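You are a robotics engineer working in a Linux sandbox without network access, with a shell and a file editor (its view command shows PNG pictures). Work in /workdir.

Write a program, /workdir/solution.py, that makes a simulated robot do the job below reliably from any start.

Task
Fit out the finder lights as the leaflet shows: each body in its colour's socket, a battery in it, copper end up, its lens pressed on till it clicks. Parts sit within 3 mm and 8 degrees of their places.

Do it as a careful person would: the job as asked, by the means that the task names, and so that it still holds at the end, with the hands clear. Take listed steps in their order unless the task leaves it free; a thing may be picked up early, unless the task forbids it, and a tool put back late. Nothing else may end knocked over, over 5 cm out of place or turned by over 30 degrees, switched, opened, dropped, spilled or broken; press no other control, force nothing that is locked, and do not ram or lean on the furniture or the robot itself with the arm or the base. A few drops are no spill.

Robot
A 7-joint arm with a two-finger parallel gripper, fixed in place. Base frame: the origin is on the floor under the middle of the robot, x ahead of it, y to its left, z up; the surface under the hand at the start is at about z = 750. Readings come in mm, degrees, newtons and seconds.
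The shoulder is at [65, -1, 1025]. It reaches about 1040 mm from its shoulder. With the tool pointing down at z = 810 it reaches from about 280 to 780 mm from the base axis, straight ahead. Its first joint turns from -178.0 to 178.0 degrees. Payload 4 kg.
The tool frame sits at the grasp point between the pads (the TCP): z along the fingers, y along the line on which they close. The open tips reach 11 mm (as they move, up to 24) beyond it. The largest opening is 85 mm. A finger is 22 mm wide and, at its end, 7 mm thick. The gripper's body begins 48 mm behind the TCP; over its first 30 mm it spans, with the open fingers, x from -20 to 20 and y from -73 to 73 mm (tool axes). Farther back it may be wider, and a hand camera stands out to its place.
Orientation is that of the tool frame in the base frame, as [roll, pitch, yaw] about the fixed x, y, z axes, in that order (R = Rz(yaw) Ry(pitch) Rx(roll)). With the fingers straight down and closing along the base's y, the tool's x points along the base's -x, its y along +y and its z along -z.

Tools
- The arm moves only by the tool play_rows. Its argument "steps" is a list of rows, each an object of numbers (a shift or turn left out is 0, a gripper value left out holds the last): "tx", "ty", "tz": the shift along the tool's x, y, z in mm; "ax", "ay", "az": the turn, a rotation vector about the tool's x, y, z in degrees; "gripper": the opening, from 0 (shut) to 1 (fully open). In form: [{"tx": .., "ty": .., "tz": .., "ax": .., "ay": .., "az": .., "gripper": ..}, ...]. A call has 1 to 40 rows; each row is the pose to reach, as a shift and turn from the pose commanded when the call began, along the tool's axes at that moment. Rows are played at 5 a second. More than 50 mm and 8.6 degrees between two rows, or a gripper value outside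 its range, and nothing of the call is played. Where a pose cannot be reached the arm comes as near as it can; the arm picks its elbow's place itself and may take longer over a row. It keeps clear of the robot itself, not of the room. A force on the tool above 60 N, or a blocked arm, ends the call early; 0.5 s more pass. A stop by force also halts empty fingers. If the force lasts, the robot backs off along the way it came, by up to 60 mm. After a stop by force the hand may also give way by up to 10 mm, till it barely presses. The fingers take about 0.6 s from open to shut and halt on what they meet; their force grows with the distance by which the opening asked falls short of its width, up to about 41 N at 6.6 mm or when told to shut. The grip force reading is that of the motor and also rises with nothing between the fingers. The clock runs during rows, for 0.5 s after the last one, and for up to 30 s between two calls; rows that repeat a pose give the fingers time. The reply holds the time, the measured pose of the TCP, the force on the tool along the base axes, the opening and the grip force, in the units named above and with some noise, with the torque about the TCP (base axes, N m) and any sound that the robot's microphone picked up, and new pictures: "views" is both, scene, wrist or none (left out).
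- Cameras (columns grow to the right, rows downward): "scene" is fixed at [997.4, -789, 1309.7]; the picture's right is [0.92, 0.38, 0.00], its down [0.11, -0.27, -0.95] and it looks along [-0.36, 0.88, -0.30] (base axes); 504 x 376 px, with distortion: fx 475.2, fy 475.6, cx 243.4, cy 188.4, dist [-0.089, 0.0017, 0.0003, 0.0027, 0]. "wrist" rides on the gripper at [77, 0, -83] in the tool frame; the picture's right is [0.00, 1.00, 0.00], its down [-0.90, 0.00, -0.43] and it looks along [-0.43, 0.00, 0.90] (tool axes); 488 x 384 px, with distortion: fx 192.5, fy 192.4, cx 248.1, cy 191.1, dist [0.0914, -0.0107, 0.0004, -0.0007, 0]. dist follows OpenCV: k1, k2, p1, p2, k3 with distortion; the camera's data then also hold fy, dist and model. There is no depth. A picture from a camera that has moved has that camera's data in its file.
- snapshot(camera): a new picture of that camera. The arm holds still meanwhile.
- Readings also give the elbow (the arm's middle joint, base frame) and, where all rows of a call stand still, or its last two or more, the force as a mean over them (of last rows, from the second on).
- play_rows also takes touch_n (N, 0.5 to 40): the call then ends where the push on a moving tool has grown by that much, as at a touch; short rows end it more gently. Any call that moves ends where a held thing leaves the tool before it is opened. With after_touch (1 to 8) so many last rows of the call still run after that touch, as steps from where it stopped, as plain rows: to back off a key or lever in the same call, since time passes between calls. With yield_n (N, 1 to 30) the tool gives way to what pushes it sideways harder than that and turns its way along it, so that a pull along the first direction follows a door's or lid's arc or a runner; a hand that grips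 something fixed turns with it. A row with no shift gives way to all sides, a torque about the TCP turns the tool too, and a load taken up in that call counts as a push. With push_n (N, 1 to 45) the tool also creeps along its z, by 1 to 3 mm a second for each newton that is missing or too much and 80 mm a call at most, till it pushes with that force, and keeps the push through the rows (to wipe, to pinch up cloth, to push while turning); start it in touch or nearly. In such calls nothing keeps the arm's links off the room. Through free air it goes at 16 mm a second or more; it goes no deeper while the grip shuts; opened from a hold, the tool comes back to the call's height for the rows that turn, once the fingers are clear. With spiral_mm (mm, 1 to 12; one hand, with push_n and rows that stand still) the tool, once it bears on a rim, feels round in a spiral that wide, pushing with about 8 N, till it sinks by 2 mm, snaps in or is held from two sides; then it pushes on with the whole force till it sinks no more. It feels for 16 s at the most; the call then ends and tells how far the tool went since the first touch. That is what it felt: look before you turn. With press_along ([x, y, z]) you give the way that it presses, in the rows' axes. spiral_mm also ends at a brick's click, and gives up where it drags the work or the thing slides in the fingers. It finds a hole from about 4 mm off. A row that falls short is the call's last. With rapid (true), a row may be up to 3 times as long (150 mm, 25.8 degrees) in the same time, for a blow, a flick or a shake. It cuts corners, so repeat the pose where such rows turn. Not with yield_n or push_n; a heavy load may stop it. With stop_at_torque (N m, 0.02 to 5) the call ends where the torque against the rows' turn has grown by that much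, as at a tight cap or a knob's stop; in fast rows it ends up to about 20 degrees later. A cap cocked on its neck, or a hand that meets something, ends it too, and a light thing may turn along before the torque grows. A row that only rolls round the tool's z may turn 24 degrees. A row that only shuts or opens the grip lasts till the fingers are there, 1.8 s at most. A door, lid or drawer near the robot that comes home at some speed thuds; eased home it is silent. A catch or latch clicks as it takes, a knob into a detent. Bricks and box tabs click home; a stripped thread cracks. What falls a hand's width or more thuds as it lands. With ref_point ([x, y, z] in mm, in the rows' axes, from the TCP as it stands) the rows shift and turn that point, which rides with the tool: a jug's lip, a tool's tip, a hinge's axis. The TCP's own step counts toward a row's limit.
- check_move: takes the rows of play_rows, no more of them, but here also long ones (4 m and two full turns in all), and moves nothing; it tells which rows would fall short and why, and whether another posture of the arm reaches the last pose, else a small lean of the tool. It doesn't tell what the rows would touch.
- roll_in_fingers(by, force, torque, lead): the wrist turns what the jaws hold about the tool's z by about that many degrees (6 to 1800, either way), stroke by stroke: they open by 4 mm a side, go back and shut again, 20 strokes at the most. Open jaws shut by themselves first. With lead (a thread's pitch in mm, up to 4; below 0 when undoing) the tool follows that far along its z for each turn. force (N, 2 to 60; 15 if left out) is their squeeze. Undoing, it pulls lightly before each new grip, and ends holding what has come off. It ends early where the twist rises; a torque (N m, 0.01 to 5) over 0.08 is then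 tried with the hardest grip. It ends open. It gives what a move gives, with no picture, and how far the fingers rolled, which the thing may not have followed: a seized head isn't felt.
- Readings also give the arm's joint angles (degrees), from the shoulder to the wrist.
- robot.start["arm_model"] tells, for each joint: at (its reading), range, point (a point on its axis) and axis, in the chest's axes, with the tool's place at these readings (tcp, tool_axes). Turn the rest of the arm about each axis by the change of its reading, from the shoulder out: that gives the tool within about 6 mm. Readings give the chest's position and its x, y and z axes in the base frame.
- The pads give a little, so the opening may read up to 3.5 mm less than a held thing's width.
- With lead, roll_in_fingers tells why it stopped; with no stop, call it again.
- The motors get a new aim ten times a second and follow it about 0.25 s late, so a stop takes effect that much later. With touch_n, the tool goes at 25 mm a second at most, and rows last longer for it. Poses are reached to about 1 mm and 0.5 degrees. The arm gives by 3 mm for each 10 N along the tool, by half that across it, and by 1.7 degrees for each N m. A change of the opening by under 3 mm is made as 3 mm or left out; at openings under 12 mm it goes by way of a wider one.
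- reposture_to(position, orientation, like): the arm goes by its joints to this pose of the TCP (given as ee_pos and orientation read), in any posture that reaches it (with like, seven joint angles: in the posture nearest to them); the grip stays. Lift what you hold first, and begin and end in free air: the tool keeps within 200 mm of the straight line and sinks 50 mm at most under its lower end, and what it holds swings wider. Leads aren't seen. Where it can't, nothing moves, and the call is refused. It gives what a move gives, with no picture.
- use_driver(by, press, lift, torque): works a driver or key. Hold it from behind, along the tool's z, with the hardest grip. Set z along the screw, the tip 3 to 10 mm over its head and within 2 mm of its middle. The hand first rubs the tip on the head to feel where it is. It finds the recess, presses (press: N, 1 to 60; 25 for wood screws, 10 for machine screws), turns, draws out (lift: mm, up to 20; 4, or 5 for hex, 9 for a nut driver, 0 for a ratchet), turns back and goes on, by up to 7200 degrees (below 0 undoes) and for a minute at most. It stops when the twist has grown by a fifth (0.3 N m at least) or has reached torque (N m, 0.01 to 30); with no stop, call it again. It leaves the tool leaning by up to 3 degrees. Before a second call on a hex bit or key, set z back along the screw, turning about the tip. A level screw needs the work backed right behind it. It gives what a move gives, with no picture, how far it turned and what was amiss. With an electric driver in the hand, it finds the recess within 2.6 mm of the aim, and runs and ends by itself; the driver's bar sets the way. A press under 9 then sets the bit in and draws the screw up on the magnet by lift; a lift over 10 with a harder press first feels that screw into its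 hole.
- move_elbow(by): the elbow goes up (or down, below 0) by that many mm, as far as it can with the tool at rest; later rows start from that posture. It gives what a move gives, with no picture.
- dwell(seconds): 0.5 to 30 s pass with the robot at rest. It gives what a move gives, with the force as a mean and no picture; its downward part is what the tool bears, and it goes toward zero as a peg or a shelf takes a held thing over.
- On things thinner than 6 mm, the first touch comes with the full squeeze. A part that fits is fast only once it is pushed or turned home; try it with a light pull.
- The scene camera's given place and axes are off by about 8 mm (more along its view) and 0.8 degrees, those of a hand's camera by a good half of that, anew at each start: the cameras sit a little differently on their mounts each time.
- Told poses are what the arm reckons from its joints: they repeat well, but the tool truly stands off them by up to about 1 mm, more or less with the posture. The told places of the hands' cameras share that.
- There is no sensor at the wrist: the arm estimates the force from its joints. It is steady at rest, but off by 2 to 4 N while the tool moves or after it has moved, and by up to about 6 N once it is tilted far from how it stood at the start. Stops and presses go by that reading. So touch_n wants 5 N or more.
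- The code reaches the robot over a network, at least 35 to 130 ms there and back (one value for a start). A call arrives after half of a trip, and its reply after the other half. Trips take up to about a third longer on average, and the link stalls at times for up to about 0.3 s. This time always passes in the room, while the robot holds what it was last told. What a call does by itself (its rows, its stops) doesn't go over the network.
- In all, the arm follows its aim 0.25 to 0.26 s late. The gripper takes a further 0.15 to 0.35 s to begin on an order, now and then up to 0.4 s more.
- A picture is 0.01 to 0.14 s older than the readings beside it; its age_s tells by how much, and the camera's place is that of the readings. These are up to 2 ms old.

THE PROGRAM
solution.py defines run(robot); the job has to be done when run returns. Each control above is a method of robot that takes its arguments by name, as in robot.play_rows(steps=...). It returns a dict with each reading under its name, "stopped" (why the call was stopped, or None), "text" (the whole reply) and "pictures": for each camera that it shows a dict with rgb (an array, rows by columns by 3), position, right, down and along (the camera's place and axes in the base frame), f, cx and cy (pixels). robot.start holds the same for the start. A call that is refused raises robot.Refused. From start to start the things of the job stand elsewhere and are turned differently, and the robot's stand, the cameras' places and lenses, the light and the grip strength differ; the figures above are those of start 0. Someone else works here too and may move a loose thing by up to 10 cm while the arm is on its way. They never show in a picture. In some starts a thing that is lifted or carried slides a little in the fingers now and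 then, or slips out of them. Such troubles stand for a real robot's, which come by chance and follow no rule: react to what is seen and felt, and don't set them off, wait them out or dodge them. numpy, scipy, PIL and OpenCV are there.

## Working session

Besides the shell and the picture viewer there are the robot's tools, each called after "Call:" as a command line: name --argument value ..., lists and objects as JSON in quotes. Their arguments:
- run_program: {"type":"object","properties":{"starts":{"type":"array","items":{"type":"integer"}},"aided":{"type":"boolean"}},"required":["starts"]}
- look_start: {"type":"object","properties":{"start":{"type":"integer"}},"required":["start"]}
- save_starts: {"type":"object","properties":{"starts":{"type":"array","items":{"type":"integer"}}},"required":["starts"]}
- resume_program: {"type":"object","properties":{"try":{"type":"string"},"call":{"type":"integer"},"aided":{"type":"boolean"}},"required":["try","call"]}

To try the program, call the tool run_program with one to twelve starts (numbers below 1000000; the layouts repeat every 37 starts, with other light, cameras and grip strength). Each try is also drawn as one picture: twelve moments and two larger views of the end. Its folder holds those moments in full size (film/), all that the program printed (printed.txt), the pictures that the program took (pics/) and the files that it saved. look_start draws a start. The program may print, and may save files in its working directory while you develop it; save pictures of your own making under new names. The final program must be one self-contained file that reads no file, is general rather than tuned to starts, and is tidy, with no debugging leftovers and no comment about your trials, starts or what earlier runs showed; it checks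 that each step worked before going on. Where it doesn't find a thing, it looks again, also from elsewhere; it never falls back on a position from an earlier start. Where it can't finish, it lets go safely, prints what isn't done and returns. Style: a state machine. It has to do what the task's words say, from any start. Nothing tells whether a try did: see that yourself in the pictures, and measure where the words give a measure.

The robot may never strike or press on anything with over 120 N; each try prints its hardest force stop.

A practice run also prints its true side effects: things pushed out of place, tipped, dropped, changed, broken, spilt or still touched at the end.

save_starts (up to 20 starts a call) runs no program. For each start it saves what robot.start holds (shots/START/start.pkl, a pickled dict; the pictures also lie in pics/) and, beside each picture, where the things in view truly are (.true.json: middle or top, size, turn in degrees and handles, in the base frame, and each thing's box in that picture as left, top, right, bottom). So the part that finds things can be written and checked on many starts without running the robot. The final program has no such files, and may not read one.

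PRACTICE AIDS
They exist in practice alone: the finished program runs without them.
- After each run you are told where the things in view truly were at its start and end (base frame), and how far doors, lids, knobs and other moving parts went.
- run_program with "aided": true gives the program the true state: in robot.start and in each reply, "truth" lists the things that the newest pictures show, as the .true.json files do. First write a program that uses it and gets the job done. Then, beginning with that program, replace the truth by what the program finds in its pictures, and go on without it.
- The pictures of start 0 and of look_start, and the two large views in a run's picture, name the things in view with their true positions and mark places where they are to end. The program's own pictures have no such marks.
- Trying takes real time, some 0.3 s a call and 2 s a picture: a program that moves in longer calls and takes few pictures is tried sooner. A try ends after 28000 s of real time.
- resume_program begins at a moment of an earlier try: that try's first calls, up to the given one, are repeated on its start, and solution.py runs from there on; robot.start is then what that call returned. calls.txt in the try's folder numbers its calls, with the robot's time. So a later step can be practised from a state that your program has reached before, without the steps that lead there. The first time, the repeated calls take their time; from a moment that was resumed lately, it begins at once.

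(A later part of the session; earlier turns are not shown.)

Call:
run_program --starts '[5,1,3,10,17,4,6,7]' --aided true

```text
start 5: the program ran to its end; ended at 367 s after 251 calls; force stops 0; side effects: none; picture: runs/008_start5/film.png
truly, at the start (base frame, mm): red light body middle [502.0, 459.0, 774.0], turned -55.0 degrees; battery middle [438.0, 338.0, 778.0], turned 0.0 degrees; yellow light body middle [440.0, 426.0, 774.0], turned -140.0 degrees; battery middle [438.0, 294.0, 778.0], turned 0.0 degrees; green light body middle [563.0, 490.0, 774.0], turned -10.0 degrees; battery middle [438.0, 250.0, 778.0], turned 0.0 degrees; blue light body middle [440.0, 487.0, 774.0], turned -110.0 degrees; battery middle [438.0, 206.0, 778.0], turned 0.0 degrees; purple light body middle [563.0, 425.0, 774.0], turned -165.0 degrees; battery middle [438.0, 162.0, 778.0], turned 0.0 degrees; red lens middle [438.0, 72.0, 767.0], turned 0.0 degrees; yellow lens middle [562.0, 12.0, 767.0], turned 0.0 degrees; green lens middle [438.0, 12.0, 767.0], turned 0.0 degrees; blue lens middle [500.0, 42.0, 767.0], turned 0.0 degrees; purple lens middle [562.0, 72.0, 767.0], turned 0.0 degrees; charging dock middle [552.0, 250.0, 769.0], turned -90.0 degrees
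truly, at the end (base frame, mm): red light body middle [556.0, 347.0, 786.0], turned -90.0 degrees; yellow light body middle [556.0, 299.0, 786.0], turned -94.0 degrees; blue light body middle [557.0, 203.0, 786.0], turned -91.0 degrees; purple light body middle [555.0, 155.0, 786.0], turned -94.0 degrees; red lens middle [554.0, 347.0, 816.0], turned 0.0 degrees; yellow lens middle [553.0, 299.0, 815.0], turned -45.0 degrees; green lens middle [554.0, 251.0, 815.0], turned 46.0 degrees; blue lens middle [554.0, 203.0, 815.0], turned 0.0 degrees; purple lens middle [553.0, 155.0, 815.0], turned 0.0 degrees; charging dock middle [553.0, 251.0, 769.0], turned -90.0 degrees; kit tray middle [501.0, 250.0, 760.0], turned -90.0 degrees; pen button middle [637.0, 33.0, 755.0], slid to -0.0 (shut 0.0, open 5.0); ballpoint pen middle [704.0, 52.0, 755.0], turned -73.0 degrees; full paper roll middle [768.0, 283.0, 778.0], turned 60.0 degrees; label printer middle [843.0, 152.0, 775.0], turned -80.0 degrees; paper end middle [847.0, 152.0, 790.0], its own corners [[846.0, 180.0, 764.0], [856.0, 125.0, 764.0], [865.0, 127.0, 806.0], [856.0, 182.0, 806.0]], 42% lying open
truly, parts that move: pen button slides from 0 (shut) to 5 (open) mm: -0 at the start, -0 to -0 on the way, -0 at the end
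 [-2.3, -2.0, 16.5] True
  verify [-0.35 -0.08  2.09] 0.77
[200] approach
green lens plan (-44.86165377909403, 0) seen [438.1  11.2 752.6] 0.4 0.0 0.74
  gripped foot [-0.67  0.03 26.47] d [-0.67 -0.43 -0.08] dtop [-0.68 -0.43 -0.08] rot [0. 0. 0.] 0.55 26.4
  free foot [ 0.53  0.76 25.39] d [ 1.2   0.73 -1.08] dtop [ 1.12  0.76 -1.08] rot [0.1 0.2 0. ] 0.83 26.4
  tight foot [-0.32  0.65 26.31] d [ 0.35  0.61 -0.16] dtop [ 0.31  0.62 -0.16] rot [0.  0.1 0. ] 0.79 26.4
dock [553.62 249.1  782.68] -89.87 0.97
  body top [ 0.31  0.61 -0.01] tilt 1.0 yaw 0.1 0.65
  above foot [-0.72  0.88 26.21] d [-0.4   0.24 -0.11] dtop [-0.4   0.25 -0.11] rot [ 0.  0. -0.] 0.59 26.4
  touched False left 1.5 side [0.1 0.3] [-2.2, -1.0, 7.4]
    [212 insert] ['heard: snap'] [556.3, 249.8, 824.0] 26.4
  pressed -2.0 [-4.6, -2.7, 18.2] True
  verify [-0.31 -0.24  0.83] 0.95
[216] approach
blue lens plan (0.13265153026077314, 0) seen [500.6  40.9 752.7] 0.6 -0.0 0.92
  gripped foot [-0.75  1.13 26.27] d [-0.45  1.07 -0.14] dtop [-0.48  1.08 -0.14] rot [ 0.   0.1 -0. ] 0.7 25.5
  free foot [ 0.46  1.02 25.34] d [ 1.21 -0.12 -0.93] dtop [ 1.2  -0.09 -0.93] rot [ 0.  0. -0.] 0.94 25.5
  tight foot [-0.32  0.99 26.09] d [ 0.43 -0.14 -0.17] dtop [ 0.38 -0.12 -0.17] rot [ 0.   0.1 -0. ] 0.91 25.5
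dock [553.6  249.43 782.64] -89.88 0.89
  body top [ 0.79  0.59 -0.04] tilt 1.5 yaw -4.0 0.69
  above foot [-0.7   1.06 25.94] d [-0.38  0.06 -0.15] dtop [-0.41  0.05 -0.15] rot [-0.  0.  0.] 0.67 25.5
  touched False left 1.9 side [ 0.7 -0.9] [-1.4, -2.0, 7.8]
    [228 insert] ['heard: snap'] [555.3, 202.3, 825.9] 25.5
  pressed 0.2 [-5.1, -2.8, 21.9] True
  verify [-0.27 -0.4   0.67] 0.95
[232] approach
purple lens plan (0.1215336711292423, 0) seen [562.5  71.1 752.6] 0.6 -0.0 0.8
  gripped foot [-0.45  1.31 26.63] d [-0.27  1.59 -0.05] dtop [-0.27  1.6  -0.05] rot [ 0.  0. -0.] 0.51 25.5
  free foot [ 0.41  1.06 25.59] d [ 0.86 -0.25 -1.04] dtop [ 0.67 -0.27 -1.04] rot [-0.   0.4  0. ] 0.91 25.5
  tight foot [-0.52  1.09 26.42] d [-0.07 -0.22 -0.21] dtop [-0.12 -0.24 -0.21] rot [-0.   0.1  0. ] 0.83 25.5
dock [554.05 249.53 783.88] -89.8 0.98
  body top [ 0.93  0.28 -0.04] tilt 1.5 yaw -2.5 0.66
  above foot [-0.71  1.15 26.33] d [-0.19  0.06 -0.09] dtop [-0.21  0.06 -0.09] rot [ 0.  0. -0.] 0.57 25.5
  touched True left 4.5 side [ 0.2 -0.3] [1.3, 0.3, 0.3]
    [244 insert] ['heard: snap'] [557.8, 154.4, 826.2] 25.5
  pressed -1.1 [-2.7, -1.2, 19.5] True
  verify [-0.38 -0.03  2.75] 0.75

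start 1: the program ran to its end; ended at 118 s after 77 calls; force stops 0; side effects: none; picture: runs/008_start1/film.png
truly, at the start (base frame, mm): red light body middle [652.0, 359.0, 774.0], turned -55.0 degrees; battery middle [588.0, 238.0, 778.0], turned 0.0 degrees; yellow light body middle [590.0, 326.0, 774.0], turned -140.0 degrees; battery middle [588.0, 194.0, 778.0], turned 0.0 degrees; green light body middle [713.0, 390.0, 774.0], turned -10.0 degrees; battery middle [588.0, 150.0, 778.0], turned 0.0 degrees; blue light body middle [590.0, 387.0, 774.0], turned -110.0 degrees; battery middle [588.0, 106.0, 778.0], turned 0.0 degrees; purple light body middle [713.0, 325.0, 774.0], turned -165.0 degrees; battery middle [588.0, 62.0, 778.0], turned 0.0 degrees; red lens middle [588.0, -28.0, 767.0], turned 0.0 degrees; yellow lens middle [712.0, -88.0, 767.0], turned 0.0 degrees; green lens middle [588.0, -88.0, 767.0], turned 0.0 degrees; blue lens middle [650.0, -58.0, 767.0], turned 0.0 degrees; purple lens middle [712.0, -28.0, 767.0], turned 0.0 degrees; kit tray middle [650.0, 150.0, 760.0], turned -90.0 degrees
truly, at the end (base frame, mm): red light body middle [706.0, 246.0, 786.0], turned -91.0 degrees; battery middle [588.0, 238.0, 778.0], turned 0.0 degrees; yellow light body middle [705.0, 198.0, 786.0], turned -90.0 degrees; battery middle [588.0, 194.0, 778.0], turned 0.0 degrees; green light body middle [705.0, 150.0, 786.0], turned -90.0 degrees; battery middle [588.0, 150.0, 778.0], turned 0.0 degrees; blue light body middle [705.0, 102.0, 786.0], turned -90.0 degrees; battery middle [588.0, 106.0, 778.0], turned 0.0 degrees; purple light body middle [713.0, 325.0, 774.0], turned -165.0 degrees; battery middle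 [588.0, 62.0, 778.0], turned 0.0 degrees; red lens middle [588.0, -28.0, 767.0], turned 0.0 degrees; yellow lens middle [712.0, -88.0, 767.0], turned 0.0 degrees; green lens middle [588.0, -88.0, 767.0], turned 0.0 degrees; blue lens middle [650.0, -58.0, 767.0], turned 0.0 degrees; purple lens middle [712.0, -28.0, 767.0], turned 0.0 degrees; charging dock middle [702.0, 150.0, 769.0], turned -90.0 degrees
truly, parts that move: pen button slides from 0 (shut) to 5 (open) mm: -0 at the start, -0 to -0 on the way, -0 at the end

  tight foot [-0.35 -0.29 44.83] d [-0.46 -0.76 -0.13] dtop [-0.35 -0.83 -0.13] rot [-0.1 -0.2 -1.2] 0.89 24.0
dock [704.31 151.18 784.7 ] -89.69 1.0
  above foot [-0.43 -0.53 44.67] d [-0.08 -0.24 -0.16] dtop [-0.05 -0.26 -0.16] rot [-0.  -0.1  0.3] 0.84 24.0
  touched False left 0.4 side [ 0.5 -0.1] [0.4, -1.7, 2.7]
  body top [ 1.29 -0.23  1.58] tilt 2.0 yaw -0.2 0.96
[32] approach
yellow body plan (-49.3869066688966, 0) seen [589.7 329.4 754.8] 0.9 -0.3 0.86
  gripped foot [-0.7  -1.34 44.47] d [-0.39 -1.11  0.03] dtop [-0.31 -1.01  0.03] rot [ 0.2 -0.2  0.2] 0.91 24.0
  free foot [ 0.32 -0.59 44.73] d [1.02 0.74 0.26] dtop [1.11 0.75 0.26] rot [ 0.  -0.2  0.2] 0.94 24.0
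  tight foot [ 0.44 -0.59 44.59] d [1.15 0.75 0.13] dtop [1.22 0.76 0.13] rot [ 0.  -0.1  0.2] 0.94 24.0
dock [703.94 151.17 784.62] -89.71 1.0
  above foot [ 0.44 -1.02 44.51] d [-0.01 -0.43 -0.08] dtop [ 0.01 -0.37 -0.08] rot [ 0.1 -0.  -0.3] 0.86 24.0
  touched False left 0.1 side [ 0.4 -0.2] [0.8, -1.9, 5.3]
  body top [1.15 0.04 1.51] tilt 1.7 yaw 0.6 0.98
[46] approach
green body plan (79.77250917973667, 20) seen [713.7 389.1 754.6] 0.6 -0.7 0.76
  gripped foot [-11.58   0.86  45.47] d [-0.3   0.77 -0.09] dtop [-0.24  0.7  -0.07] rot [ 0.1 -0.1 -0.8] 0.72 24.0
  free foot [-10.94  -0.06  45.05] d [ 0.65 -0.92 -0.42] dtop [ 0.74 -1.   -0.38] rot [ 0.1 -0.2 -0.6] 0.77 24.0
  tight foot [-11.21  -0.1   45.57] d [ 0.37 -0.96  0.1 ] dtop [ 0.39 -1.06  0.11] rot [-0.  -0.  -0.4] 0.77 24.0
dock [703.8  150.93 784.74] -89.75 0.99
  above foot [-11.01  -0.36  45.61] d [ 0.21 -0.26  0.03] dtop [ 0.16 -0.3   0.02] rot [-0.2  0.1  0.4] 0.58 24.0
  touched False left 0.1 side [-0.4 -0.2] [0.5, -2.5, 3.8]
  body top [-0.03 -0.12  2.29] tilt 0.1 yaw -0.4 0.97
[60] approach
blue body plan (-20.03962597047079, 0) seen [589.2 389.4 754.8] 0.5 -0.0 0.76
  gripped foot [-0.36 -0.82 45.14] d [-0.65 -1.03  0.05] dtop [-0.48 -0.92  0.05] rot [ 0.2 -0.3 -0.4] 0.89 24.0
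  free foot [ 0.85 -0.66 44.53] d [ 1.21  0.16 -0.61] dtop [ 1.27  0.09 -0.61] rot [-0.1 -0.1  0.5] 0.89 24.0
  tight foot [ 0.47 -0.65 45.07] d [ 0.83  0.17 -0.07] dtop [ 0.83  0.1  -0.07] rot [-0.1  0.   0.4] 0.93 24.0
dock [703.8  151.17 784.69] -89.72 1.0
  above foot [ 0.46 -0.5  44.97] d [-0.    0.15 -0.1 ] dtop [ 0.06  0.16 -0.1 ] rot [ 0.  -0.1  0.2] 0.87 24.0
  touched False left -0.3 side [-0.2  0.1] [1.4, -0.1, 3.1]
  body top [ 0.77 -0.01  1.12] tilt 1.3 yaw -0.5 0.92
[74] approach
not done: the purple body cannot be reached

start 3: the program ran to its end; ended at 114 s after 78 calls; force stops 0; side effects: none; picture: runs/008_start3/film.png
truly, at the start (base frame, mm): red light body middle [172.0, 680.0, 774.0], turned -10.0 degrees; battery middle [212.0, 549.0, 778.0], turned 45.0 degrees; yellow light body middle [151.0, 612.0, 774.0], turned -95.0 degrees; battery middle [243.0, 518.0, 778.0], turned 45.0 degrees; green light body middle [192.0, 745.0, 774.0], turned 35.0 degrees; battery middle [274.0, 486.0, 778.0], turned 45.0 degrees; blue light body middle [108.0, 656.0, 774.0], turned -65.0 degrees; battery middle [305.0, 455.0, 778.0], turned 45.0 degrees; purple light body middle [238.0, 699.0, 774.0], turned -120.0 degrees; battery middle [337.0, 424.0, 778.0], turned 45.0 degrees; red lens middle [400.0, 361.0, 767.0], turned 45.0 degrees; yellow lens middle [530.0, 406.0, 767.0], turned 45.0 degrees; green lens middle [443.0, 318.0, 767.0], turned 45.0 degrees; blue lens middle [465.0, 383.0, 767.0], turned 45.0 degrees; purple lens middle [488.0, 448.0, 767.0], turned 45.0 degrees; kit tray middle [318.0, 530.0, 760.0], turned -45.0 degrees
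truly, at the end (base frame, mm): red light body middle [289.0, 637.0, 786.0], turned -44.0 degrees; battery middle [212.0, 549.0, 778.0], turned 45.0 degrees; yellow light body middle [323.0, 604.0, 786.0], turned -45.0 degrees; battery middle [243.0, 518.0, 778.0], turned 45.0 degrees; green light body middle [357.0, 569.0, 786.0], turned -43.0 degrees; battery middle [274.0, 487.0, 778.0], turned 45.0 degrees; blue light body middle [391.0, 535.0, 786.0], turned -45.0 degrees; battery middle [305.0, 455.0, 778.0], turned 45.0 degrees; purple light body middle [238.0, 699.0, 774.0], turned -120.0 degrees; battery middle [337.0, 424.0, 778.0], turned 45.0 degrees; red lens middle [400.0, 361.0, 767.0], turned 45.0 degrees; yellow lens middle [530.0, 406.0, 767.0], turned 45.0 degrees; green lens middle [443.0, 318.0, 767.0], turned 45.0 degrees; blue lens middle [465.0, 383.0, 767.0], turned 45.0 degrees; purple lens middle [488.0, 448.0, 767.0], turned 45.0 degrees; charging dock middle [355.0, 567.0, 769.0], turned -45.0 degrees
truly, parts that move: pen button slides from 0 (shut) to 5 (open) mm: -0 at the start, -0 to -0 on the way, -0 at the end
1 -0.3 -0.4] 0.87 23.9
  tight foot [-0.38 -0.16 44.43] d [0.15 0.53 0.07] dtop [0.22 0.57 0.07] rot [ 0.1 -0.1 -0.4] 0.88 23.9
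dock [354.44 566.92 784.11] -44.97 1.0
  above foot [-0.51  0.22 44.33] d [-0.13  0.38 -0.1 ] dtop [-0.11  0.41 -0.1 ] rot [ 0.1 -0.  -0.2] 0.81 23.9
  touched False left 0.1 side [ 0.1 -0.1] [-0.3, 0.1, 5.0]
  body top [0.18 0.48 0.89] tilt 0.7 yaw 0.7 0.96
[33] approach
yellow body plan (-5.121957097513052, 0) seen [147.5 611.8 754.1] 0.6 -0.4 0.81
  gripped foot [-0.12  1.05 44.73] d [-0.12  0.81  0.07] dtop [0.02 0.79 0.07] rot [-0.  -0.3 -0.5] 0.91 23.9
  free foot [ 0.29  0.44 43.83] d [ 0.41 -0.61 -0.9 ] dtop [ 0.83 -0.61 -0.9 ] rot [-0.  -0.8  0.2] 0.88 23.9
  tight foot [-0.04  0.42 44.66] d [ 0.08 -0.64 -0.07] dtop [ 0.17 -0.68 -0.07] rot [-0.1 -0.2  0.3] 0.88 23.9
dock [354.8  566.9  784.11] -44.99 1.0
  above foot [-0.34  0.71 44.59] d [-0.31  0.29 -0.07] dtop [-0.24  0.25 -0.07] rot [-0.1 -0.1  0.1] 0.85 23.9
  touched False left -0.3 side [0.1 0.2] [-0.3, -0.2, 4.0]
  body top [0.12 0.28 0.6 ] tilt 0.5 yaw 0.1 0.99
[47] approach
green body plan (124.45317726632244, 15) seen [193.2 742.2 754.1] 0.4 -0.3 0.67
  gripped foot [-8.04 -0.7  46.46] d [ 0.16 -0.69  0.1 ] dtop [ 0.21 -0.64  0.12] rot [-0.1 -0.1  0.6] 0.82 23.9
  free foot [-8.34 -0.28 45.67] d [-0.3   0.42 -0.79] dtop [-0.27  0.41 -0.78] rot [-0.2 -0.1  0.6] 0.69 23.9
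  tight foot [-8.64 -0.27 46.26] d [-0.6   0.43 -0.2 ] dtop [-0.63  0.42 -0.21] rot [-0.2  0.1  0.6] 0.68 23.9
dock [354.53 566.67 784.11] -44.98 1.0
  above foot [-8.53 -0.23 46.3 ] d [0.11 0.04 0.04] dtop [0.13 0.12 0.04] rot [ 0.1 -0.   0.2] 0.57 23.9
  touched False left -0.1 side [0.2 0. ] [0.0, 0.1, 4.1]
  body top [ 0.08 -0.1   0.08] tilt 0.2 yaw 1.0 0.93
[61] approach
blue body plan (24.667050669980227, 0) seen [105.6 654.3 754.1] 0.6 -0.2 0.78
  gripped foot [-0.9   0.33 44.48] d [-0.26  0.64  0.02] dtop [-0.09  0.62  0.02] rot [-0.  -0.3 -0.5] 0.9 23.9
  free foot [-1.04  0.04 44.11] d [-0.14 -0.28 -0.37] dtop [-0.09 -0.29 -0.37] rot [-0.  -0.1  0.4] 0.89 23.9
  tight foot [-1.21  0.04 44.43] d [-0.31 -0.29 -0.05] dtop [-0.33 -0.29 -0.05] rot [-0.   0.   0.4] 0.88 23.9
dock [354.53 566.76 784.05] -44.95 1.0
  above foot [-1.46  0.38 44.38] d [-0.25  0.34 -0.05] dtop [-0.24  0.28 -0.05] rot [-0.1 -0.  -0.3] 0.95 23.9
  touched False left -0.1 side [ 0.2 -0.5] [-0.3, -1.5, 4.5]
  body top [-0.09 -0.56 -0.54] tilt 0.7 yaw 0.1 0.95
[75] approach
not done: the purple body cannot be reached

start 10: the program ran to its end; ended at 119 s after 80 calls; force stops 0; side effects: none; picture: runs/008_start10/film.png
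truly, at the start (base frame, mm): red light body middle [136.0, 715.0, 774.0], turned -10.0 degrees; battery middle [177.0, 584.0, 778.0], turned 45.0 degrees; yellow light body middle [115.0, 648.0, 774.0], turned -95.0 degrees; battery middle [208.0, 553.0, 778.0], turned 45.0 degrees; green light body middle [157.0, 780.0, 774.0], turned 35.0 degrees; battery middle [239.0, 522.0, 778.0], turned 45.0 degrees; blue light body middle [73.0, 691.0, 774.0], turned -65.0 degrees; battery middle [270.0, 491.0, 778.0], turned 45.0 degrees; purple light body middle [203.0, 734.0, 774.0], turned -120.0 degrees; battery middle [301.0, 460.0, 778.0], turned 45.0 degrees; red lens middle [365.0, 396.0, 767.0], turned 45.0 degrees; yellow lens middle [495.0, 441.0, 767.0], turned 45.0 degrees; green lens middle [407.0, 354.0, 767.0], turned 45.0 degrees; blue lens middle [430.0, 419.0, 767.0], turned 45.0 degrees; purple lens middle [452.0, 484.0, 767.0], turned 45.0 degrees; kit tray middle [283.0, 566.0, 760.0], turned -45.0 degrees
truly, at the end (base frame, mm): red light body middle [253.0, 673.0, 786.0], turned -45.0 degrees; battery middle [177.0, 584.0, 778.0], turned 45.0 degrees; yellow light body middle [288.0, 639.0, 786.0], turned -45.0 degrees; battery middle [208.0, 553.0, 778.0], turned 45.0 degrees; green light body middle [321.0, 605.0, 786.0], turned -46.0 degrees; battery middle [239.0, 522.0, 778.0], turned 45.0 degrees; blue light body middle [355.0, 571.0, 786.0], turned -45.0 degrees; battery middle [270.0, 491.0, 778.0], turned 45.0 degrees; purple light body middle [203.0, 734.0, 774.0], turned -120.0 degrees; battery middle [301.0, 460.0, 778.0], turned 45.0 degrees; red lens middle [365.0, 396.0, 767.0], turned 45.0 degrees; yellow lens middle [495.0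, 441.0, 767.0], turned 45.0 degrees; green lens middle [407.0, 354.0, 767.0], turned 45.0 degrees; blue lens middle [430.0, 419.0, 767.0], turned 45.0 degrees; purple lens middle [452.0, 484.0, 767.0], turned 45.0 degrees; charging dock middle [319.0, 603.0, 769.0], turned -45.0 degrees
truly, parts that move: pen button slides from 0 (shut) to 5 (open) mm: -0 at the start, -0 to -0 on the way, -0 at the end
 rot [-0.2 -0.2 -0.6] 0.69 24.0
dock [319.65 603.13 782.94] -45.03 1.0
  above foot [-2.93 -0.25 45.03] d [ 0.02 -0.09 -0.1 ] dtop [ 0.05 -0.12 -0.09] rot [-0.1 -0.1  0.5] 0.74 24.0
  touched False left 0.4 side [0.5 0.6] [-1.7, 0.0, 3.4]
  body top [0.81 0.32 1.46] tilt 1.3 yaw 0.3 0.94
[33] approach
yellow body plan (-4.631186335539139, 0) seen [163.  711.3 753. ] 80.2 -5.0 0.83
[35] approach
yellow body plan (10.417795500778155, 10) seen [162.9 711.3 753. ] 0.1 1.8 0.67
  gripped foot [-4.99 -0.73 45.77] d [ 0.24 -0.87 -0.05] dtop [ 0.33 -0.82 -0.04] rot [ 0.1 -0.2  0.1] 0.67 24.8
  free foot [-4.52 -0.22 45.28] d [ 0.47  0.51 -0.49] dtop [ 0.95  0.56 -0.4 ] rot [-0.2 -0.9  1.3] 0.87 24.8
  tight foot [-4.58 -0.15 45.85] d [0.4  0.58 0.09] dtop [0.58 0.63 0.12] rot [-0.1 -0.3  1.2] 0.88 24.8
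dock [319.77 603.35 783.  ] -45.06 1.0
  above foot [-4.31 -0.15 45.91] d [ 0.27 -0.    0.06] dtop [ 0.33 -0.04  0.07] rot [-0.  -0.1 -0.1] 0.81 24.8
  touched False left 0.2 side [0.4 0.2] [-0.9, -1.5, 4.3]
  body top [0.92 0.06 0.85] tilt 1.3 yaw -0.1 0.95
[49] approach
green body plan (124.19616072379317, 20) seen [158.3 779.1 753. ] 0.4 0.6 0.77
  gripped foot [-10.43   0.66  46.18] d [0.16 1.47 0.05] dtop [0.25 1.45 0.08] rot [-0.1 -0.2  0.2] 0.81 24.0
  free foot [-10.43  -0.47  45.51] d [-0.01 -1.13 -0.67] dtop [ 0.13 -1.06 -0.62] rot [ 0.6 -0.3 -1.3] 0.78 24.0
  tight foot [-10.65  -0.46  46.06] d [-0.22 -1.11 -0.13] dtop [-0.22 -1.06 -0.12] rot [ 0.6 -0.  -1.3] 0.76 24.0
dock [319.67 603.41 783.14] -45.12 0.99
  above foot [-10.54  -0.33  46.03] d [ 0.11  0.13 -0.03] dtop [ 0.06  0.04 -0.05] rot [-0.4  0.1  0.6] 0.62 24.0
  touched False left 0.1 side [-0.   0.2] [-0.7, -0.7, 2.6]
  body top [0.37 0.29 2.  ] tilt 0.7 yaw 0.7 0.88
[63] approach
blue body plan (22.73923325516848, 0) seen [ 70.8 690.7 753.2] 0.6 1.9 0.83
  gripped foot [-0.28 -1.06 45.12] d [-0.23 -1.13 -0.08] dtop [-0.08 -1.03 -0.08] rot [ 0.2 -0.3 -0.1] 0.86 24.0
  free foot [ 0.51 -0.56 43.62] d [ 0.79  0.5  -1.5 ] dtop [ 1.21  0.65 -1.5 ] rot [ 0.3 -0.8 -0.1] 0.84 24.0
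  tight foot [-0.08 -0.54 44.98] d [ 0.19  0.52 -0.15] dtop [ 0.26  0.67 -0.14] rot [ 0.3 -0.1 -0.1] 0.91 24.0
dock [319.67 603.33 783.05] -45.04 1.0
  above foot [-0.22 -0.49 44.85] d [-0.14  0.05 -0.13] dtop [-0.05  0.06 -0.13] rot [ 0.  -0.2 -0.2] 0.84 24.0
  touched False left 0.4 side [0.1 0.3] [-1.2, -0.5, 4.6]
  body top [0.68 0.53 1.12] tilt 1.3 yaw -0.1 0.95
[77] approach
not done: the purple body cannot be reached

start 17: the program ran to its end; ended at 141 s after 92 calls; force stops 0; side effects: none; picture: runs/008_start17/film.png
truly, at the start (base frame, mm): red light body middle [242.0, 680.0, 774.0], turned -10.0 degrees; battery middle [283.0, 549.0, 778.0], turned 45.0 degrees; yellow light body middle [222.0, 612.0, 774.0], turned -95.0 degrees; battery middle [314.0, 518.0, 778.0], turned 45.0 degrees; green light body middle [263.0, 745.0, 774.0], turned 35.0 degrees; battery middle [345.0, 486.0, 778.0], turned 45.0 degrees; blue light body middle [179.0, 656.0, 774.0], turned -65.0 degrees; battery middle [376.0, 455.0, 778.0], turned 45.0 degrees; purple light body middle [309.0, 699.0, 774.0], turned -120.0 degrees; battery middle [407.0, 424.0, 778.0], turned 45.0 degrees; red lens middle [471.0, 361.0, 767.0], turned 45.0 degrees; yellow lens middle [601.0, 406.0, 767.0], turned 45.0 degrees; green lens middle [513.0, 318.0, 767.0], turned 45.0 degrees; blue lens middle [536.0, 383.0, 767.0], turned 45.0 degrees; purple lens middle [559.0, 448.0, 767.0], turned 45.0 degrees
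truly, at the end (base frame, mm): red light body middle [359.0, 637.0, 786.0], turned -44.0 degrees; battery middle [283.0, 549.0, 778.0], turned 45.0 degrees; yellow light body middle [394.0, 604.0, 786.0], turned -45.0 degrees; battery middle [314.0, 518.0, 778.0], turned 45.0 degrees; green light body middle [427.0, 569.0, 786.0], turned -44.0 degrees; battery middle [345.0, 487.0, 778.0], turned 45.0 degrees; blue light body middle [461.0, 535.0, 786.0], turned -45.0 degrees; battery middle [376.0, 455.0, 778.0], turned 45.0 degrees; purple light body middle [309.0, 699.0, 774.0], turned -120.0 degrees; battery middle [407.0, 424.0, 778.0], turned 45.0 degrees; red lens middle [471.0, 361.0, 767.0], turned 45.0 degrees; yellow lens middle [601.0, 406.0, 767.0], turned 45.0 degrees; green lens middle [513.0, 318.0, 767.0], turned 45.0 degrees; blue lens middle [536.0, 383.0, 767.0], turned 45.0 degrees; purple lens middle [559.0, 448.0, 767.0], turned 45.0 degrees; charging dock middle [426.0, 567.0, 769.0], turned -45.0 degrees
truly, parts that move: pen button slides from 0 (shut) to 5 (open) mm: -0 at the start, -0 to -0 on the way, -0 at the end
t 0.1 side [-0.  -0.1] [1.4, -0.1, 3.6]
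  body top [0.32 0.14 1.66] tilt 0.5 yaw 1.3 0.99
[39] approach
yellow body plan (-4.315558932309268, 0) seen [217.5 611.  751.6] 1.6 -0.1 0.77
  gripped foot [ 0.09  1.1  44.38] d [-0.07  0.36  0.05] dtop [0.06 0.4  0.05] rot [ 0.1 -0.2 -0.1] 0.86 24.1
  free foot [-0.03  0.36 43.23] d [-0.13 -0.73 -1.15] dtop [ 0.43 -0.67 -1.15] rot [ 0.1 -1.1 -0.3] 0.91 24.1
  tight foot [-0.33  0.27 44.27] d [-0.43 -0.83 -0.11] dtop [-0.33 -0.81 -0.11] rot [ 0.  -0.2 -0.2] 0.87 24.1
dock [424.13 567.13 781.58] -44.43 1.0
  above foot [-0.39 -0.13 44.18] d [-0.05 -0.4  -0.09] dtop [-0.08 -0.48 -0.09] rot [-0.2  0.1  0.3] 0.81 24.1
  touched False left -0.1 side [ 0.6 -0.1] [2.0, -1.4, 4.9]
  body top [ 0.76 -0.02  0.29] tilt 1.1 yaw 0.4 1.0
[53] approach
green body plan (24.04803339510026, 20) seen [263.3 741.4 751.6] 1.4 100.7 0.61
[55] approach
green body plan (104.77605619753298, 15) seen [263.2 742.1 751.6] 0.8 19.1 0.71
[57] approach
green body plan (123.89731170914655, 20) seen [262.7 742.8 751.6] 0.9 0.6 0.73
  gripped foot [-10.83  -0.82  46.54] d [ 0.3  -0.77  0.13] dtop [ 0.39 -0.72  0.17] rot [ 0.1 -0.2 -0. ] 0.85 24.1
  free foot [-12.76  -0.33  45.88] d [-1.94  0.5  -0.66] dtop [-1.61  0.55 -0.54] rot [-0.1 -0.7  0.6] 0.81 24.1
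  tight foot [-12.53  -0.34  45.91] d [-1.7   0.48 -0.63] dtop [-1.55  0.56 -0.57] rot [-0.1 -0.3  0.6] 0.79 24.1
dock [424.21 566.54 781.7 ] -44.44 0.99
  above foot [-12.39  -0.12  45.95] d [0.13 0.22 0.04] dtop [0.1  0.16 0.03] rot [-0.3  0.1  0.6] 0.58 24.1
  touched False left -0.3 side [-0.   0.3] [1.7, 0.3, 4.3]
  body top [-0.02  0.45  1.39] tilt 0.7 yaw -0.0 0.86
[71] approach
blue body plan (-144.8051568411437, 0) seen [174.2 654.6 751.7] 1.5 171.1 0.94
[74] approach
blue body plan (26.248370259116793, 0) seen [175.6 653.5 751.7] 1.8 -1.4 0.77
  gripped foot [-0.94  0.81 44.58] d [-0.66  0.89  0.01] dtop [-0.5   0.97  0.01] rot [ 0.2 -0.3 -1.2] 0.82 24.1
  free foot [-0.14  0.19 43.34] d [ 0.8  -0.62 -1.24] dtop [ 1.21 -0.75 -1.23] rot [-0.3 -0.8  1.1] 0.91 24.1
  tight foot [-0.62  0.14 44.5 ] d [ 0.32 -0.67 -0.07] dtop [ 0.39 -0.75 -0.07] rot [-0.2 -0.1  0.6] 0.87 24.1
dock [423.59 566.6  781.93] -44.45 1.0
  above foot [-0.78  0.09 44.47] d [-0.16 -0.06 -0.04] dtop [-0.08 -0.14 -0.04] rot [-0.2 -0.2  0.7] 0.76 24.1
  touched False left -0.2 side [-0.4 -0.2] [0.3, -0.4, 3.2]
  body top [0.22 0.28 1.58] tilt 0.6 yaw -0.3 0.97
[89] approach
not done: the purple body cannot be reached

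start 4: the program ran to its end; ended at 351 s after 245 calls; force stops 0; side effects: none; picture: runs/008_start4/film.png
truly, at the start (base frame, mm): red light body middle [101.0, 609.0, 774.0], turned -10.0 degrees; battery middle [141.0, 478.0, 778.0], turned 45.0 degrees; yellow light body middle [80.0, 541.0, 774.0], turned -95.0 degrees; battery middle [172.0, 447.0, 778.0], turned 45.0 degrees; green light body middle [121.0, 674.0, 774.0], turned 35.0 degrees; battery middle [203.0, 416.0, 778.0], turned 45.0 degrees; blue light body middle [37.0, 585.0, 774.0], turned -65.0 degrees; battery middle [235.0, 385.0, 778.0], turned 45.0 degrees; purple light body middle [167.0, 628.0, 774.0], turned -120.0 degrees; battery middle [266.0, 354.0, 778.0], turned 45.0 degrees; red lens middle [329.0, 290.0, 767.0], turned 45.0 degrees; yellow lens middle [459.0, 335.0, 767.0], turned 45.0 degrees; green lens middle [372.0, 248.0, 767.0], turned 45.0 degrees; blue lens middle [394.0, 313.0, 767.0], turned 45.0 degrees; purple lens middle [417.0, 378.0, 767.0], turned 45.0 degrees; kit tray middle [247.0, 460.0, 760.0], turned -45.0 degrees
truly, at the end (base frame, mm): red light body middle [219.0, 569.0, 786.0], turned -45.0 degrees; yellow light body middle [253.0, 534.0, 786.0], turned -44.0 degrees; green light body middle [287.0, 501.0, 786.0], turned -44.0 degrees; blue light body middle [321.0, 467.0, 786.0], turned -45.0 degrees; purple light body middle [355.0, 433.0, 786.0], turned -44.0 degrees; red lens middle [218.0, 567.0, 815.0], turned 45.0 degrees; yellow lens middle [251.0, 532.0, 815.0], turned 0.0 degrees; green lens middle [286.0, 499.0, 815.0], turned 105.0 degrees; blue lens middle [320.0, 465.0, 815.0], turned 45.0 degrees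; purple lens middle [353.0, 431.0, 815.0], turned 45.0 degrees; kit tray middle [248.0, 461.0, 760.0], turned -45.0 degrees; charging dock middle [285.0, 498.0, 769.0], turned -45.0 degrees; pen button middle [497.0, 403.0, 755.0], slid to -0.0 (shut 0.0, open 5.0); ballpoint pen middle [531.0, 464.0, 755.0], turned -28.0 degrees; full paper roll middle [413.0, 673.0, 778.0], turned 105.0 degrees; label printer middle [559.0, 633.0, 775.0], turned -35.0 degrees
truly, parts that move: pen button slides from 0 (shut) to 5 (open) mm: -0 at the start, -0 to -0 on the way, -0 at the end
9, -6.4, 22.6] True
  verify [-0.43 -0.12  2.36] 0.87
[194] approach
green lens plan (-15.50804540173911, 0) seen [371.  247.2 753.5] 0.8 0.0 0.82
  gripped foot [ 0.02  0.7  25.72] d [-0.18  0.02 -0.08] dtop [-0.22  0.02 -0.08] rot [ 0.   0.1 -0. ] 0.6 25.7
  free foot [ 0.37 -0.13 25.39] d [ 0.35 -0.83 -0.33] dtop [ 0.39 -0.84 -0.33] rot [-0.  -0.1  0. ] 0.97 25.7
  tight foot [ 0.17 -0.15 25.65] d [ 0.15 -0.85 -0.07] dtop [ 0.13 -0.85 -0.07] rot [ 0.  0. -0.] 0.94 25.7
dock [283.86 496.4  783.38] -45.49 1.0
  body top [ 1.71  0.04 -0.06] tilt 2.6 yaw -0.1 0.74
  above foot [ 0.26 -0.01 25.56] d [ 0.09  0.13 -0.09] dtop [ 0.06  0.11 -0.09] rot [-0.   0.1  0. ] 0.69 25.7
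  touched True left 2.6 side [-0.3  0.2] [1.0, -0.6, 4.3]
    [206 insert] ['heard: snap'] [285.2, 497.7, 826.7] 25.7
  pressed 0.7 [-2.4, -6.7, 25.1] True
  verify [-0.33 -0.14  1.2 ] 0.93
[210] approach
blue lens plan (44.50797078035536, 0) seen [393.8 312.2 753.4] 1.6 -0.0 0.94
  gripped foot [-0.97 -0.24 26.  ] d [-0.33 -0.04 -0.18] dtop [-0.4  -0.05 -0.18] rot [-0.   0.1 -0. ] 0.89 25.7
  free foot [ 0.34 -0.42 25.38] d [ 1.31 -0.18 -0.62] dtop [ 0.85 -0.15 -0.62] rot [0.1 0.9 0. ] 0.95 25.7
  tight foot [-0.28 -0.42 25.88] d [ 0.69 -0.18 -0.12] dtop [ 0.63 -0.16 -0.12] rot [0.  0.1 0. ] 0.97 25.7
dock [284.48 497.19 783.54] -45.52 1.0
  body top [ 1.35 -0.14 -0.03] tilt 2.1 yaw -0.0 0.74
  above foot [-0.6  -0.26 25.79] d [-0.32  0.16 -0.1 ] dtop [-0.35  0.18 -0.1 ] rot [ 0.  0. -0.] 0.71 25.7
  touched False left 2.2 side [0.2 0.9] [-1.0, -3.0, 10.2]
    [222 insert] ['heard: snap'] [319.9, 464.5, 827.4] 25.7
  pressed 1.0 [-3.8, -6.9, 25.3] True
  verify [-0.27 -0.19  1.29] 0.84
[226] approach
purple lens plan (44.47743750910502, 0) seen [416.5 377.4 753.6] 1.7 -0.0 0.83
  gripped foot [-0.31 -0.21 26.34] d [-0.07 -0.37 -0.01] dtop [-0.07 -0.37 -0.01] rot [-0.  0.  0.] 0.65 25.7
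  free foot [ 0.76 -0.27 25.31] d [ 1.07 -0.06 -1.02] dtop [ 0.79 -0.04 -1.02] rot [ 0.   0.5 -0. ] 0.98 25.7
  tight foot [-0.01 -0.23 26.14] d [ 0.29 -0.02 -0.2 ] dtop [ 0.22 -0.04 -0.2 ] rot [-0.   0.1  0. ] 0.97 25.7
dock [284.96 497.8  783.91] -45.47 1.0
  body top [ 1.49 -0.06 -0.05] tilt 2.3 yaw -0.5 0.68
  above foot [-0.18 -0.17 26.11] d [-0.17  0.06 -0.03] dtop [-0.18  0.06 -0.03] rot [ 0.  0. -0.] 0.6 25.7
  touched False left 1.7 side [-0.4  0.2] [-1.3, -0.8, 9.7]
    [238 insert] ['heard: snap'] [353.8, 430.6, 827.3] 25.7
  pressed 0.3 [-3.2, -4.8, 25.0] True
  verify [-0.26 -0.15  0.78] 0.87

start 6: the program ran to its end; ended at 375 s after 253 calls; force stops 0; side effects: none; picture: runs/008_start6/film.png
truly, at the start (base frame, mm): red light body middle [101.0, 680.0, 774.0], turned -10.0 degrees; battery middle [141.0, 549.0, 778.0], turned 45.0 degrees; yellow light body middle [80.0, 612.0, 774.0], turned -95.0 degrees; battery middle [172.0, 518.0, 778.0], turned 45.0 degrees; green light body middle [121.0, 745.0, 774.0], turned 35.0 degrees; battery middle [203.0, 487.0, 778.0], turned 45.0 degrees; blue light body middle [37.0, 656.0, 774.0], turned -65.0 degrees; battery middle [235.0, 455.0, 778.0], turned 45.0 degrees; purple light body middle [167.0, 699.0, 774.0], turned -120.0 degrees; battery middle [266.0, 424.0, 778.0], turned 45.0 degrees; red lens middle [329.0, 361.0, 767.0], turned 45.0 degrees; yellow lens middle [459.0, 406.0, 767.0], turned 45.0 degrees; green lens middle [372.0, 318.0, 767.0], turned 45.0 degrees; blue lens middle [394.0, 383.0, 767.0], turned 45.0 degrees; purple lens middle [417.0, 448.0, 767.0], turned 45.0 degrees; kit tray middle [247.0, 530.0, 760.0], turned -45.0 degrees
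truly, at the end (base frame, mm): red light body middle [219.0, 640.0, 786.0], turned -44.0 degrees; yellow light body middle [253.0, 605.0, 786.0], turned -47.0 degrees; green light body middle [287.0, 572.0, 786.0], turned -44.0 degrees; blue light body middle [321.0, 538.0, 786.0], turned -44.0 degrees; purple light body middle [355.0, 504.0, 786.0], turned -46.0 degrees; red lens middle [218.0, 638.0, 815.0], turned 45.0 degrees; yellow lens middle [251.0, 604.0, 815.0], turned 90.0 degrees; green lens middle [285.0, 570.0, 815.0], turned 90.0 degrees; blue lens middle [320.0, 536.0, 815.0], turned 45.0 degrees; purple lens middle [353.0, 502.0, 815.0], turned 45.0 degrees; kit tray middle [248.0, 531.0, 760.0], turned -45.0 degrees; charging dock middle [285.0, 569.0, 769.0], turned -45.0 degrees; pen button middle [497.0, 474.0, 755.0], slid to -0.0 (shut 0.0, open 5.0); ballpoint pen middle [531.0, 534.0, 755.0], turned -28.0 degrees; full paper roll middle [413.0, 743.0, 778.0], turned 105.0 degrees; label printer middle [559.0, 704.0, 775.0], turned -35.0 degrees
truly, parts that move: pen button slides from 0 (shut) to 5 (open) mm: -0 at the start, -0 to -0 on the way, -0 at the end
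8, -6.0, 21.6] True
  verify [ 0.16 -0.37  0.6 ] 0.8
[202] approach
green lens plan (-0.11148381886656011, 0) seen [371.1 317.5 753.9] 0.5 0.0 0.79
  gripped foot [ 0.19  1.26 25.23] d [ 0.37  1.18 -0.08] dtop [ 0.33  1.18 -0.08] rot [ 0.   0.1 -0. ] 0.64 26.4
  free foot [ 0.26  0.97 24.6 ] d [ 0.07 -0.29 -0.63] dtop [-0.02 -0.3  -0.63] rot [-0.   0.2  0. ] 0.89 26.4
  tight foot [-0.15  0.98 25.06] d [-0.34 -0.28 -0.16] dtop [-0.39 -0.28 -0.16] rot [-0.   0.1  0. ] 0.91 26.4
dock [284.2  567.13 783.79] -45.09 1.0
  body top [ 1.38  0.11 -0.02] tilt 2.1 yaw -0.1 0.63
  above foot [-0.58  0.65 25.06] d [-0.43 -0.33 -0.  ] dtop [-0.42 -0.33 -0.  ] rot [ 0. -0. -0.] 0.63 26.4
  touched True left 2.6 side [ 0.5 -0.3] [0.3, -0.1, 2.4]
    [214 insert] ['heard: snap'] [285.3, 569.3, 826.9] 26.4
  pressed 1.1 [-2.1, -6.1, 21.4] True
  verify [-0.25 -0.26  1.  ] 0.8
[218] approach
blue lens plan (44.90613735698513, 0) seen [394.2 383.  753.8] 1.1 -0.0 0.93
  gripped foot [ 0.49  0.79 25.81] d [ 0.26  0.83 -0.17] dtop [ 0.18  0.84 -0.17] rot [0.  0.2 0. ] 0.89 25.6
  free foot [ 1.3   0.52 25.37] d [ 0.8  -0.26 -0.44] dtop [ 0.59 -0.27 -0.44] rot [-0.   0.4 -0. ] 1.0 25.6
  tight foot [ 0.97  0.5  25.71] d [ 0.47 -0.28 -0.09] dtop [ 0.42 -0.29 -0.09] rot [-0.   0.1 -0. ] 1.0 25.6
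dock [284.33 567.76 783.72] -45.11 1.0
  body top [ 1.4   0.17 -0.01] tilt 2.2 yaw 0.3 0.75
  above foot [ 0.36  0.88 25.63] d [-0.61  0.38 -0.08] dtop [-0.63  0.4  -0.08] rot [ 0.  0. -0.] 0.77 25.6
  touched True left 2.6 side [0.  0.3] [0.6, -0.8, 4.4]
    [230 insert] ['heard: snap'] [318.7, 535.3, 827.3] 25.6
  pressed 0.9 [-2.5, -7.0, 22.9] True
  verify [-0.16 -0.31  1.15] 0.75
[234] approach
purple lens plan (44.88939364266062, 0) seen [416.8 447.8 753.7] 0.7 -0.0 0.9
  gripped foot [-0.13  0.28 26.71] d [ 0.21  0.5  -0.07] dtop [ 0.18  0.49 -0.07] rot [-0.   0.1 -0. ] 0.69 25.6
  free foot [ 0.83  0.54 25.71] d [ 0.97  0.26 -1.  ] dtop [ 0.5   0.25 -1.  ] rot [-0.   0.9 -0. ] 0.97 25.6
  tight foot [ 0.06  0.42 26.53] d [ 0.19  0.13 -0.18] dtop [ 0.11  0.12 -0.18] rot [-0.   0.2 -0. ] 0.97 25.6
dock [284.6  568.09 784.02] -45.11 1.0
  body top [ 0.75  0.11 -0.01] tilt 1.3 yaw -0.4 0.69
  above foot [-0.23  0.33 26.51] d [-0.29 -0.09 -0.02] dtop [-0.29 -0.1  -0.02] rot [-0.  0.  0.] 0.58 25.6
  touched False left 1.7 side [-0.   0.6] [0.1, -1.7, 8.6]
    [246 insert] ['heard: snap'] [352.8, 501.6, 827.8] 25.6
  pressed 0.3 [-1.7, -6.5, 22.1] True
  verify [-0.06 -0.24  0.45] 0.69

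start 7: the program ran to its end; ended at 353 s after 245 calls; force stops 0; side effects: none; picture: runs/008_start7/film.png
truly, at the start (base frame, mm): red light body middle [171.0, 609.0, 774.0], turned -10.0 degrees; battery middle [212.0, 478.0, 778.0], turned 45.0 degrees; yellow light body middle [151.0, 541.0, 774.0], turned -95.0 degrees; battery middle [243.0, 447.0, 778.0], turned 45.0 degrees; green light body middle [192.0, 674.0, 774.0], turned 35.0 degrees; battery middle [274.0, 416.0, 778.0], turned 45.0 degrees; blue light body middle [108.0, 585.0, 774.0], turned -65.0 degrees; battery middle [305.0, 385.0, 778.0], turned 45.0 degrees; purple light body middle [238.0, 628.0, 774.0], turned -120.0 degrees; battery middle [336.0, 354.0, 778.0], turned 45.0 degrees; red lens middle [400.0, 290.0, 767.0], turned 45.0 degrees; yellow lens middle [530.0, 335.0, 767.0], turned 45.0 degrees; green lens middle [443.0, 248.0, 767.0], turned 45.0 degrees; blue lens middle [465.0, 313.0, 767.0], turned 45.0 degrees; purple lens middle [488.0, 378.0, 767.0], turned 45.0 degrees; kit tray middle [318.0, 460.0, 760.0], turned -45.0 degrees
truly, at the end (base frame, mm): red light body middle [289.0, 568.0, 786.0], turned -45.0 degrees; yellow light body middle [324.0, 534.0, 786.0], turned -46.0 degrees; green light body middle [358.0, 500.0, 786.0], turned -44.0 degrees; blue light body middle [392.0, 467.0, 786.0], turned -44.0 degrees; purple light body middle [426.0, 433.0, 786.0], turned -46.0 degrees; red lens middle [288.0, 566.0, 815.0], turned 45.0 degrees; yellow lens middle [323.0, 533.0, 815.0], turned 0.0 degrees; green lens middle [356.0, 498.0, 815.0], turned 90.0 degrees; blue lens middle [391.0, 465.0, 815.0], turned 45.0 degrees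; purple lens middle [425.0, 431.0, 815.0], turned 45.0 degrees; kit tray middle [319.0, 461.0, 760.0], turned -45.0 degrees; charging dock middle [356.0, 498.0, 769.0], turned -45.0 degrees; pen button middle [568.0, 403.0, 755.0], slid to -0.0 (shut 0.0, open 5.0); full paper roll middle [484.0, 673.0, 778.0], turned 105.0 degrees; ballpoint pen middle [602.0, 464.0, 755.0], turned -28.0 degrees; label printer middle [630.0, 633.0, 775.0], turned -35.0 degrees
truly, parts that move: pen button slides from 0 (shut) to 5 (open) mm: -0 at the start, -0 to -0 on the way, -0 at the end
 1.0 [-2.9, -4.9, 19.8] True
  verify [-0.41 -0.08  1.25] 0.76
[194] approach
green lens plan (-0.42190408413480185, 0) seen [441.4 247.2 754.1] 1.7 -0.0 0.78
  gripped foot [ 0.97  0.93 26.26] d [ 0.58  1.22 -0.06] dtop [ 0.55  1.22 -0.06] rot [ 0.   0.1 -0. ] 0.58 26.4
  free foot [ 1.2   0.4  25.57] d [ 0.23 -0.53 -0.69] dtop [-0.1  -0.5  -0.68] rot [ 0.   0.6 -0. ] 0.96 26.4
  tight foot [ 0.77  0.39 26.04] d [-0.19 -0.54 -0.22] dtop [-0.28 -0.51 -0.22] rot [ 0.1  0.2 -0. ] 0.96 26.4
dock [354.85 496.05 784.01] -45.43 1.0
  body top [0.52 0.33 0.05] tilt 1.1 yaw 0.4 0.74
  above foot [ 0.29  0.38 26.02] d [-0.48 -0.01 -0.02] dtop [-0.48 -0.01 -0.02] rot [ 0. -0. -0.] 0.61 26.4
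  touched True left 2.6 side [0.4 0.4] [1.5, -0.6, 2.9]
    [206 insert] ['heard: snap'] [355.3, 497.9, 828.1] 26.4
  pressed 1.0 [-1.4, -4.8, 21.7] True
  verify [-0.25 -0.19  0.37] 0.84
[210] approach
blue lens plan (44.56841610520138, 0) seen [464.2 311.7 754.1] 1.1 -0.0 0.95
  gripped foot [ 0.57  0.23 25.86] d [ 0.41  0.23 -0.18] dtop [ 0.32  0.25 -0.18] rot [0.  0.2 0. ] 0.98 25.6
  free foot [ 1.19  0.23 25.06] d [ 0.62  0.   -0.8 ] dtop [ 0.27 -0.01 -0.79] rot [-0.   0.7 -0. ] 1.0 25.6
  tight foot [ 0.68  0.23 25.61] d [ 0.11  0.   -0.24] dtop [ 0.   -0.01 -0.24] rot [-0.   0.2 -0. ] 1.0 25.6
dock [354.85 496.6  783.96] -45.44 1.0
  body top [1.1  0.49 0.01] tilt 1.9 yaw -0.5 0.73
  above foot [ 0.46  0.35 25.5 ] d [-0.22  0.11 -0.11] dtop [-0.26  0.09 -0.11] rot [-0.   0.1  0. ] 0.8 25.6
  touched True left 2.6 side [0.3 0.4] [0.6, -0.7, 2.7]
    [222 insert] ['heard: snap'] [389.1, 463.8, 827.5] 25.6
  pressed 0.9 [-4.0, -6.8, 23.1] True
  verify [ 0.09 -0.32  0.83] 0.7
[226] approach
purple lens plan (44.55769398767408, 0) seen [487.1 377.1 754. ] 1.7 -0.0 0.92
  gripped foot [-0.52  0.2  26.3 ] d [ 0.28  0.08 -0.12] dtop [ 0.24  0.08 -0.12] rot [0.  0.1 0. ] 0.73 25.6
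  free foot [ 0.07  0.09 26.05] d [ 0.59 -0.11 -0.25] dtop [ 0.47 -0.11 -0.25] rot [-0.   0.2 -0. ] 0.97 25.6
  tight foot [-0.1   0.1  26.23] d [ 0.42 -0.1  -0.07] dtop [ 0.38 -0.11 -0.07] rot [-0.   0.1 -0. ] 0.97 25.6
dock [355.61 497.18 783.64] -45.43 1.0
  body top [ 1.11 -0.34 -0.02] tilt 1.8 yaw -0.8 0.72
  above foot [-0.49  0.26 26.17] d [-0.39  0.16 -0.07] dtop [-0.41  0.15 -0.07] rot [-0.  0.  0.] 0.57 25.6
  touched True left 3.2 side [0.2 0.8] [0.1, -0.7, 2.9]
    [238 insert] ['heard: snap'] [424.4, 430.9, 828.0] 25.6
  pressed 1.2 [-4.2, -5.0, 23.8] True
  verify [-0.47  0.13  0.74] 0.81
```

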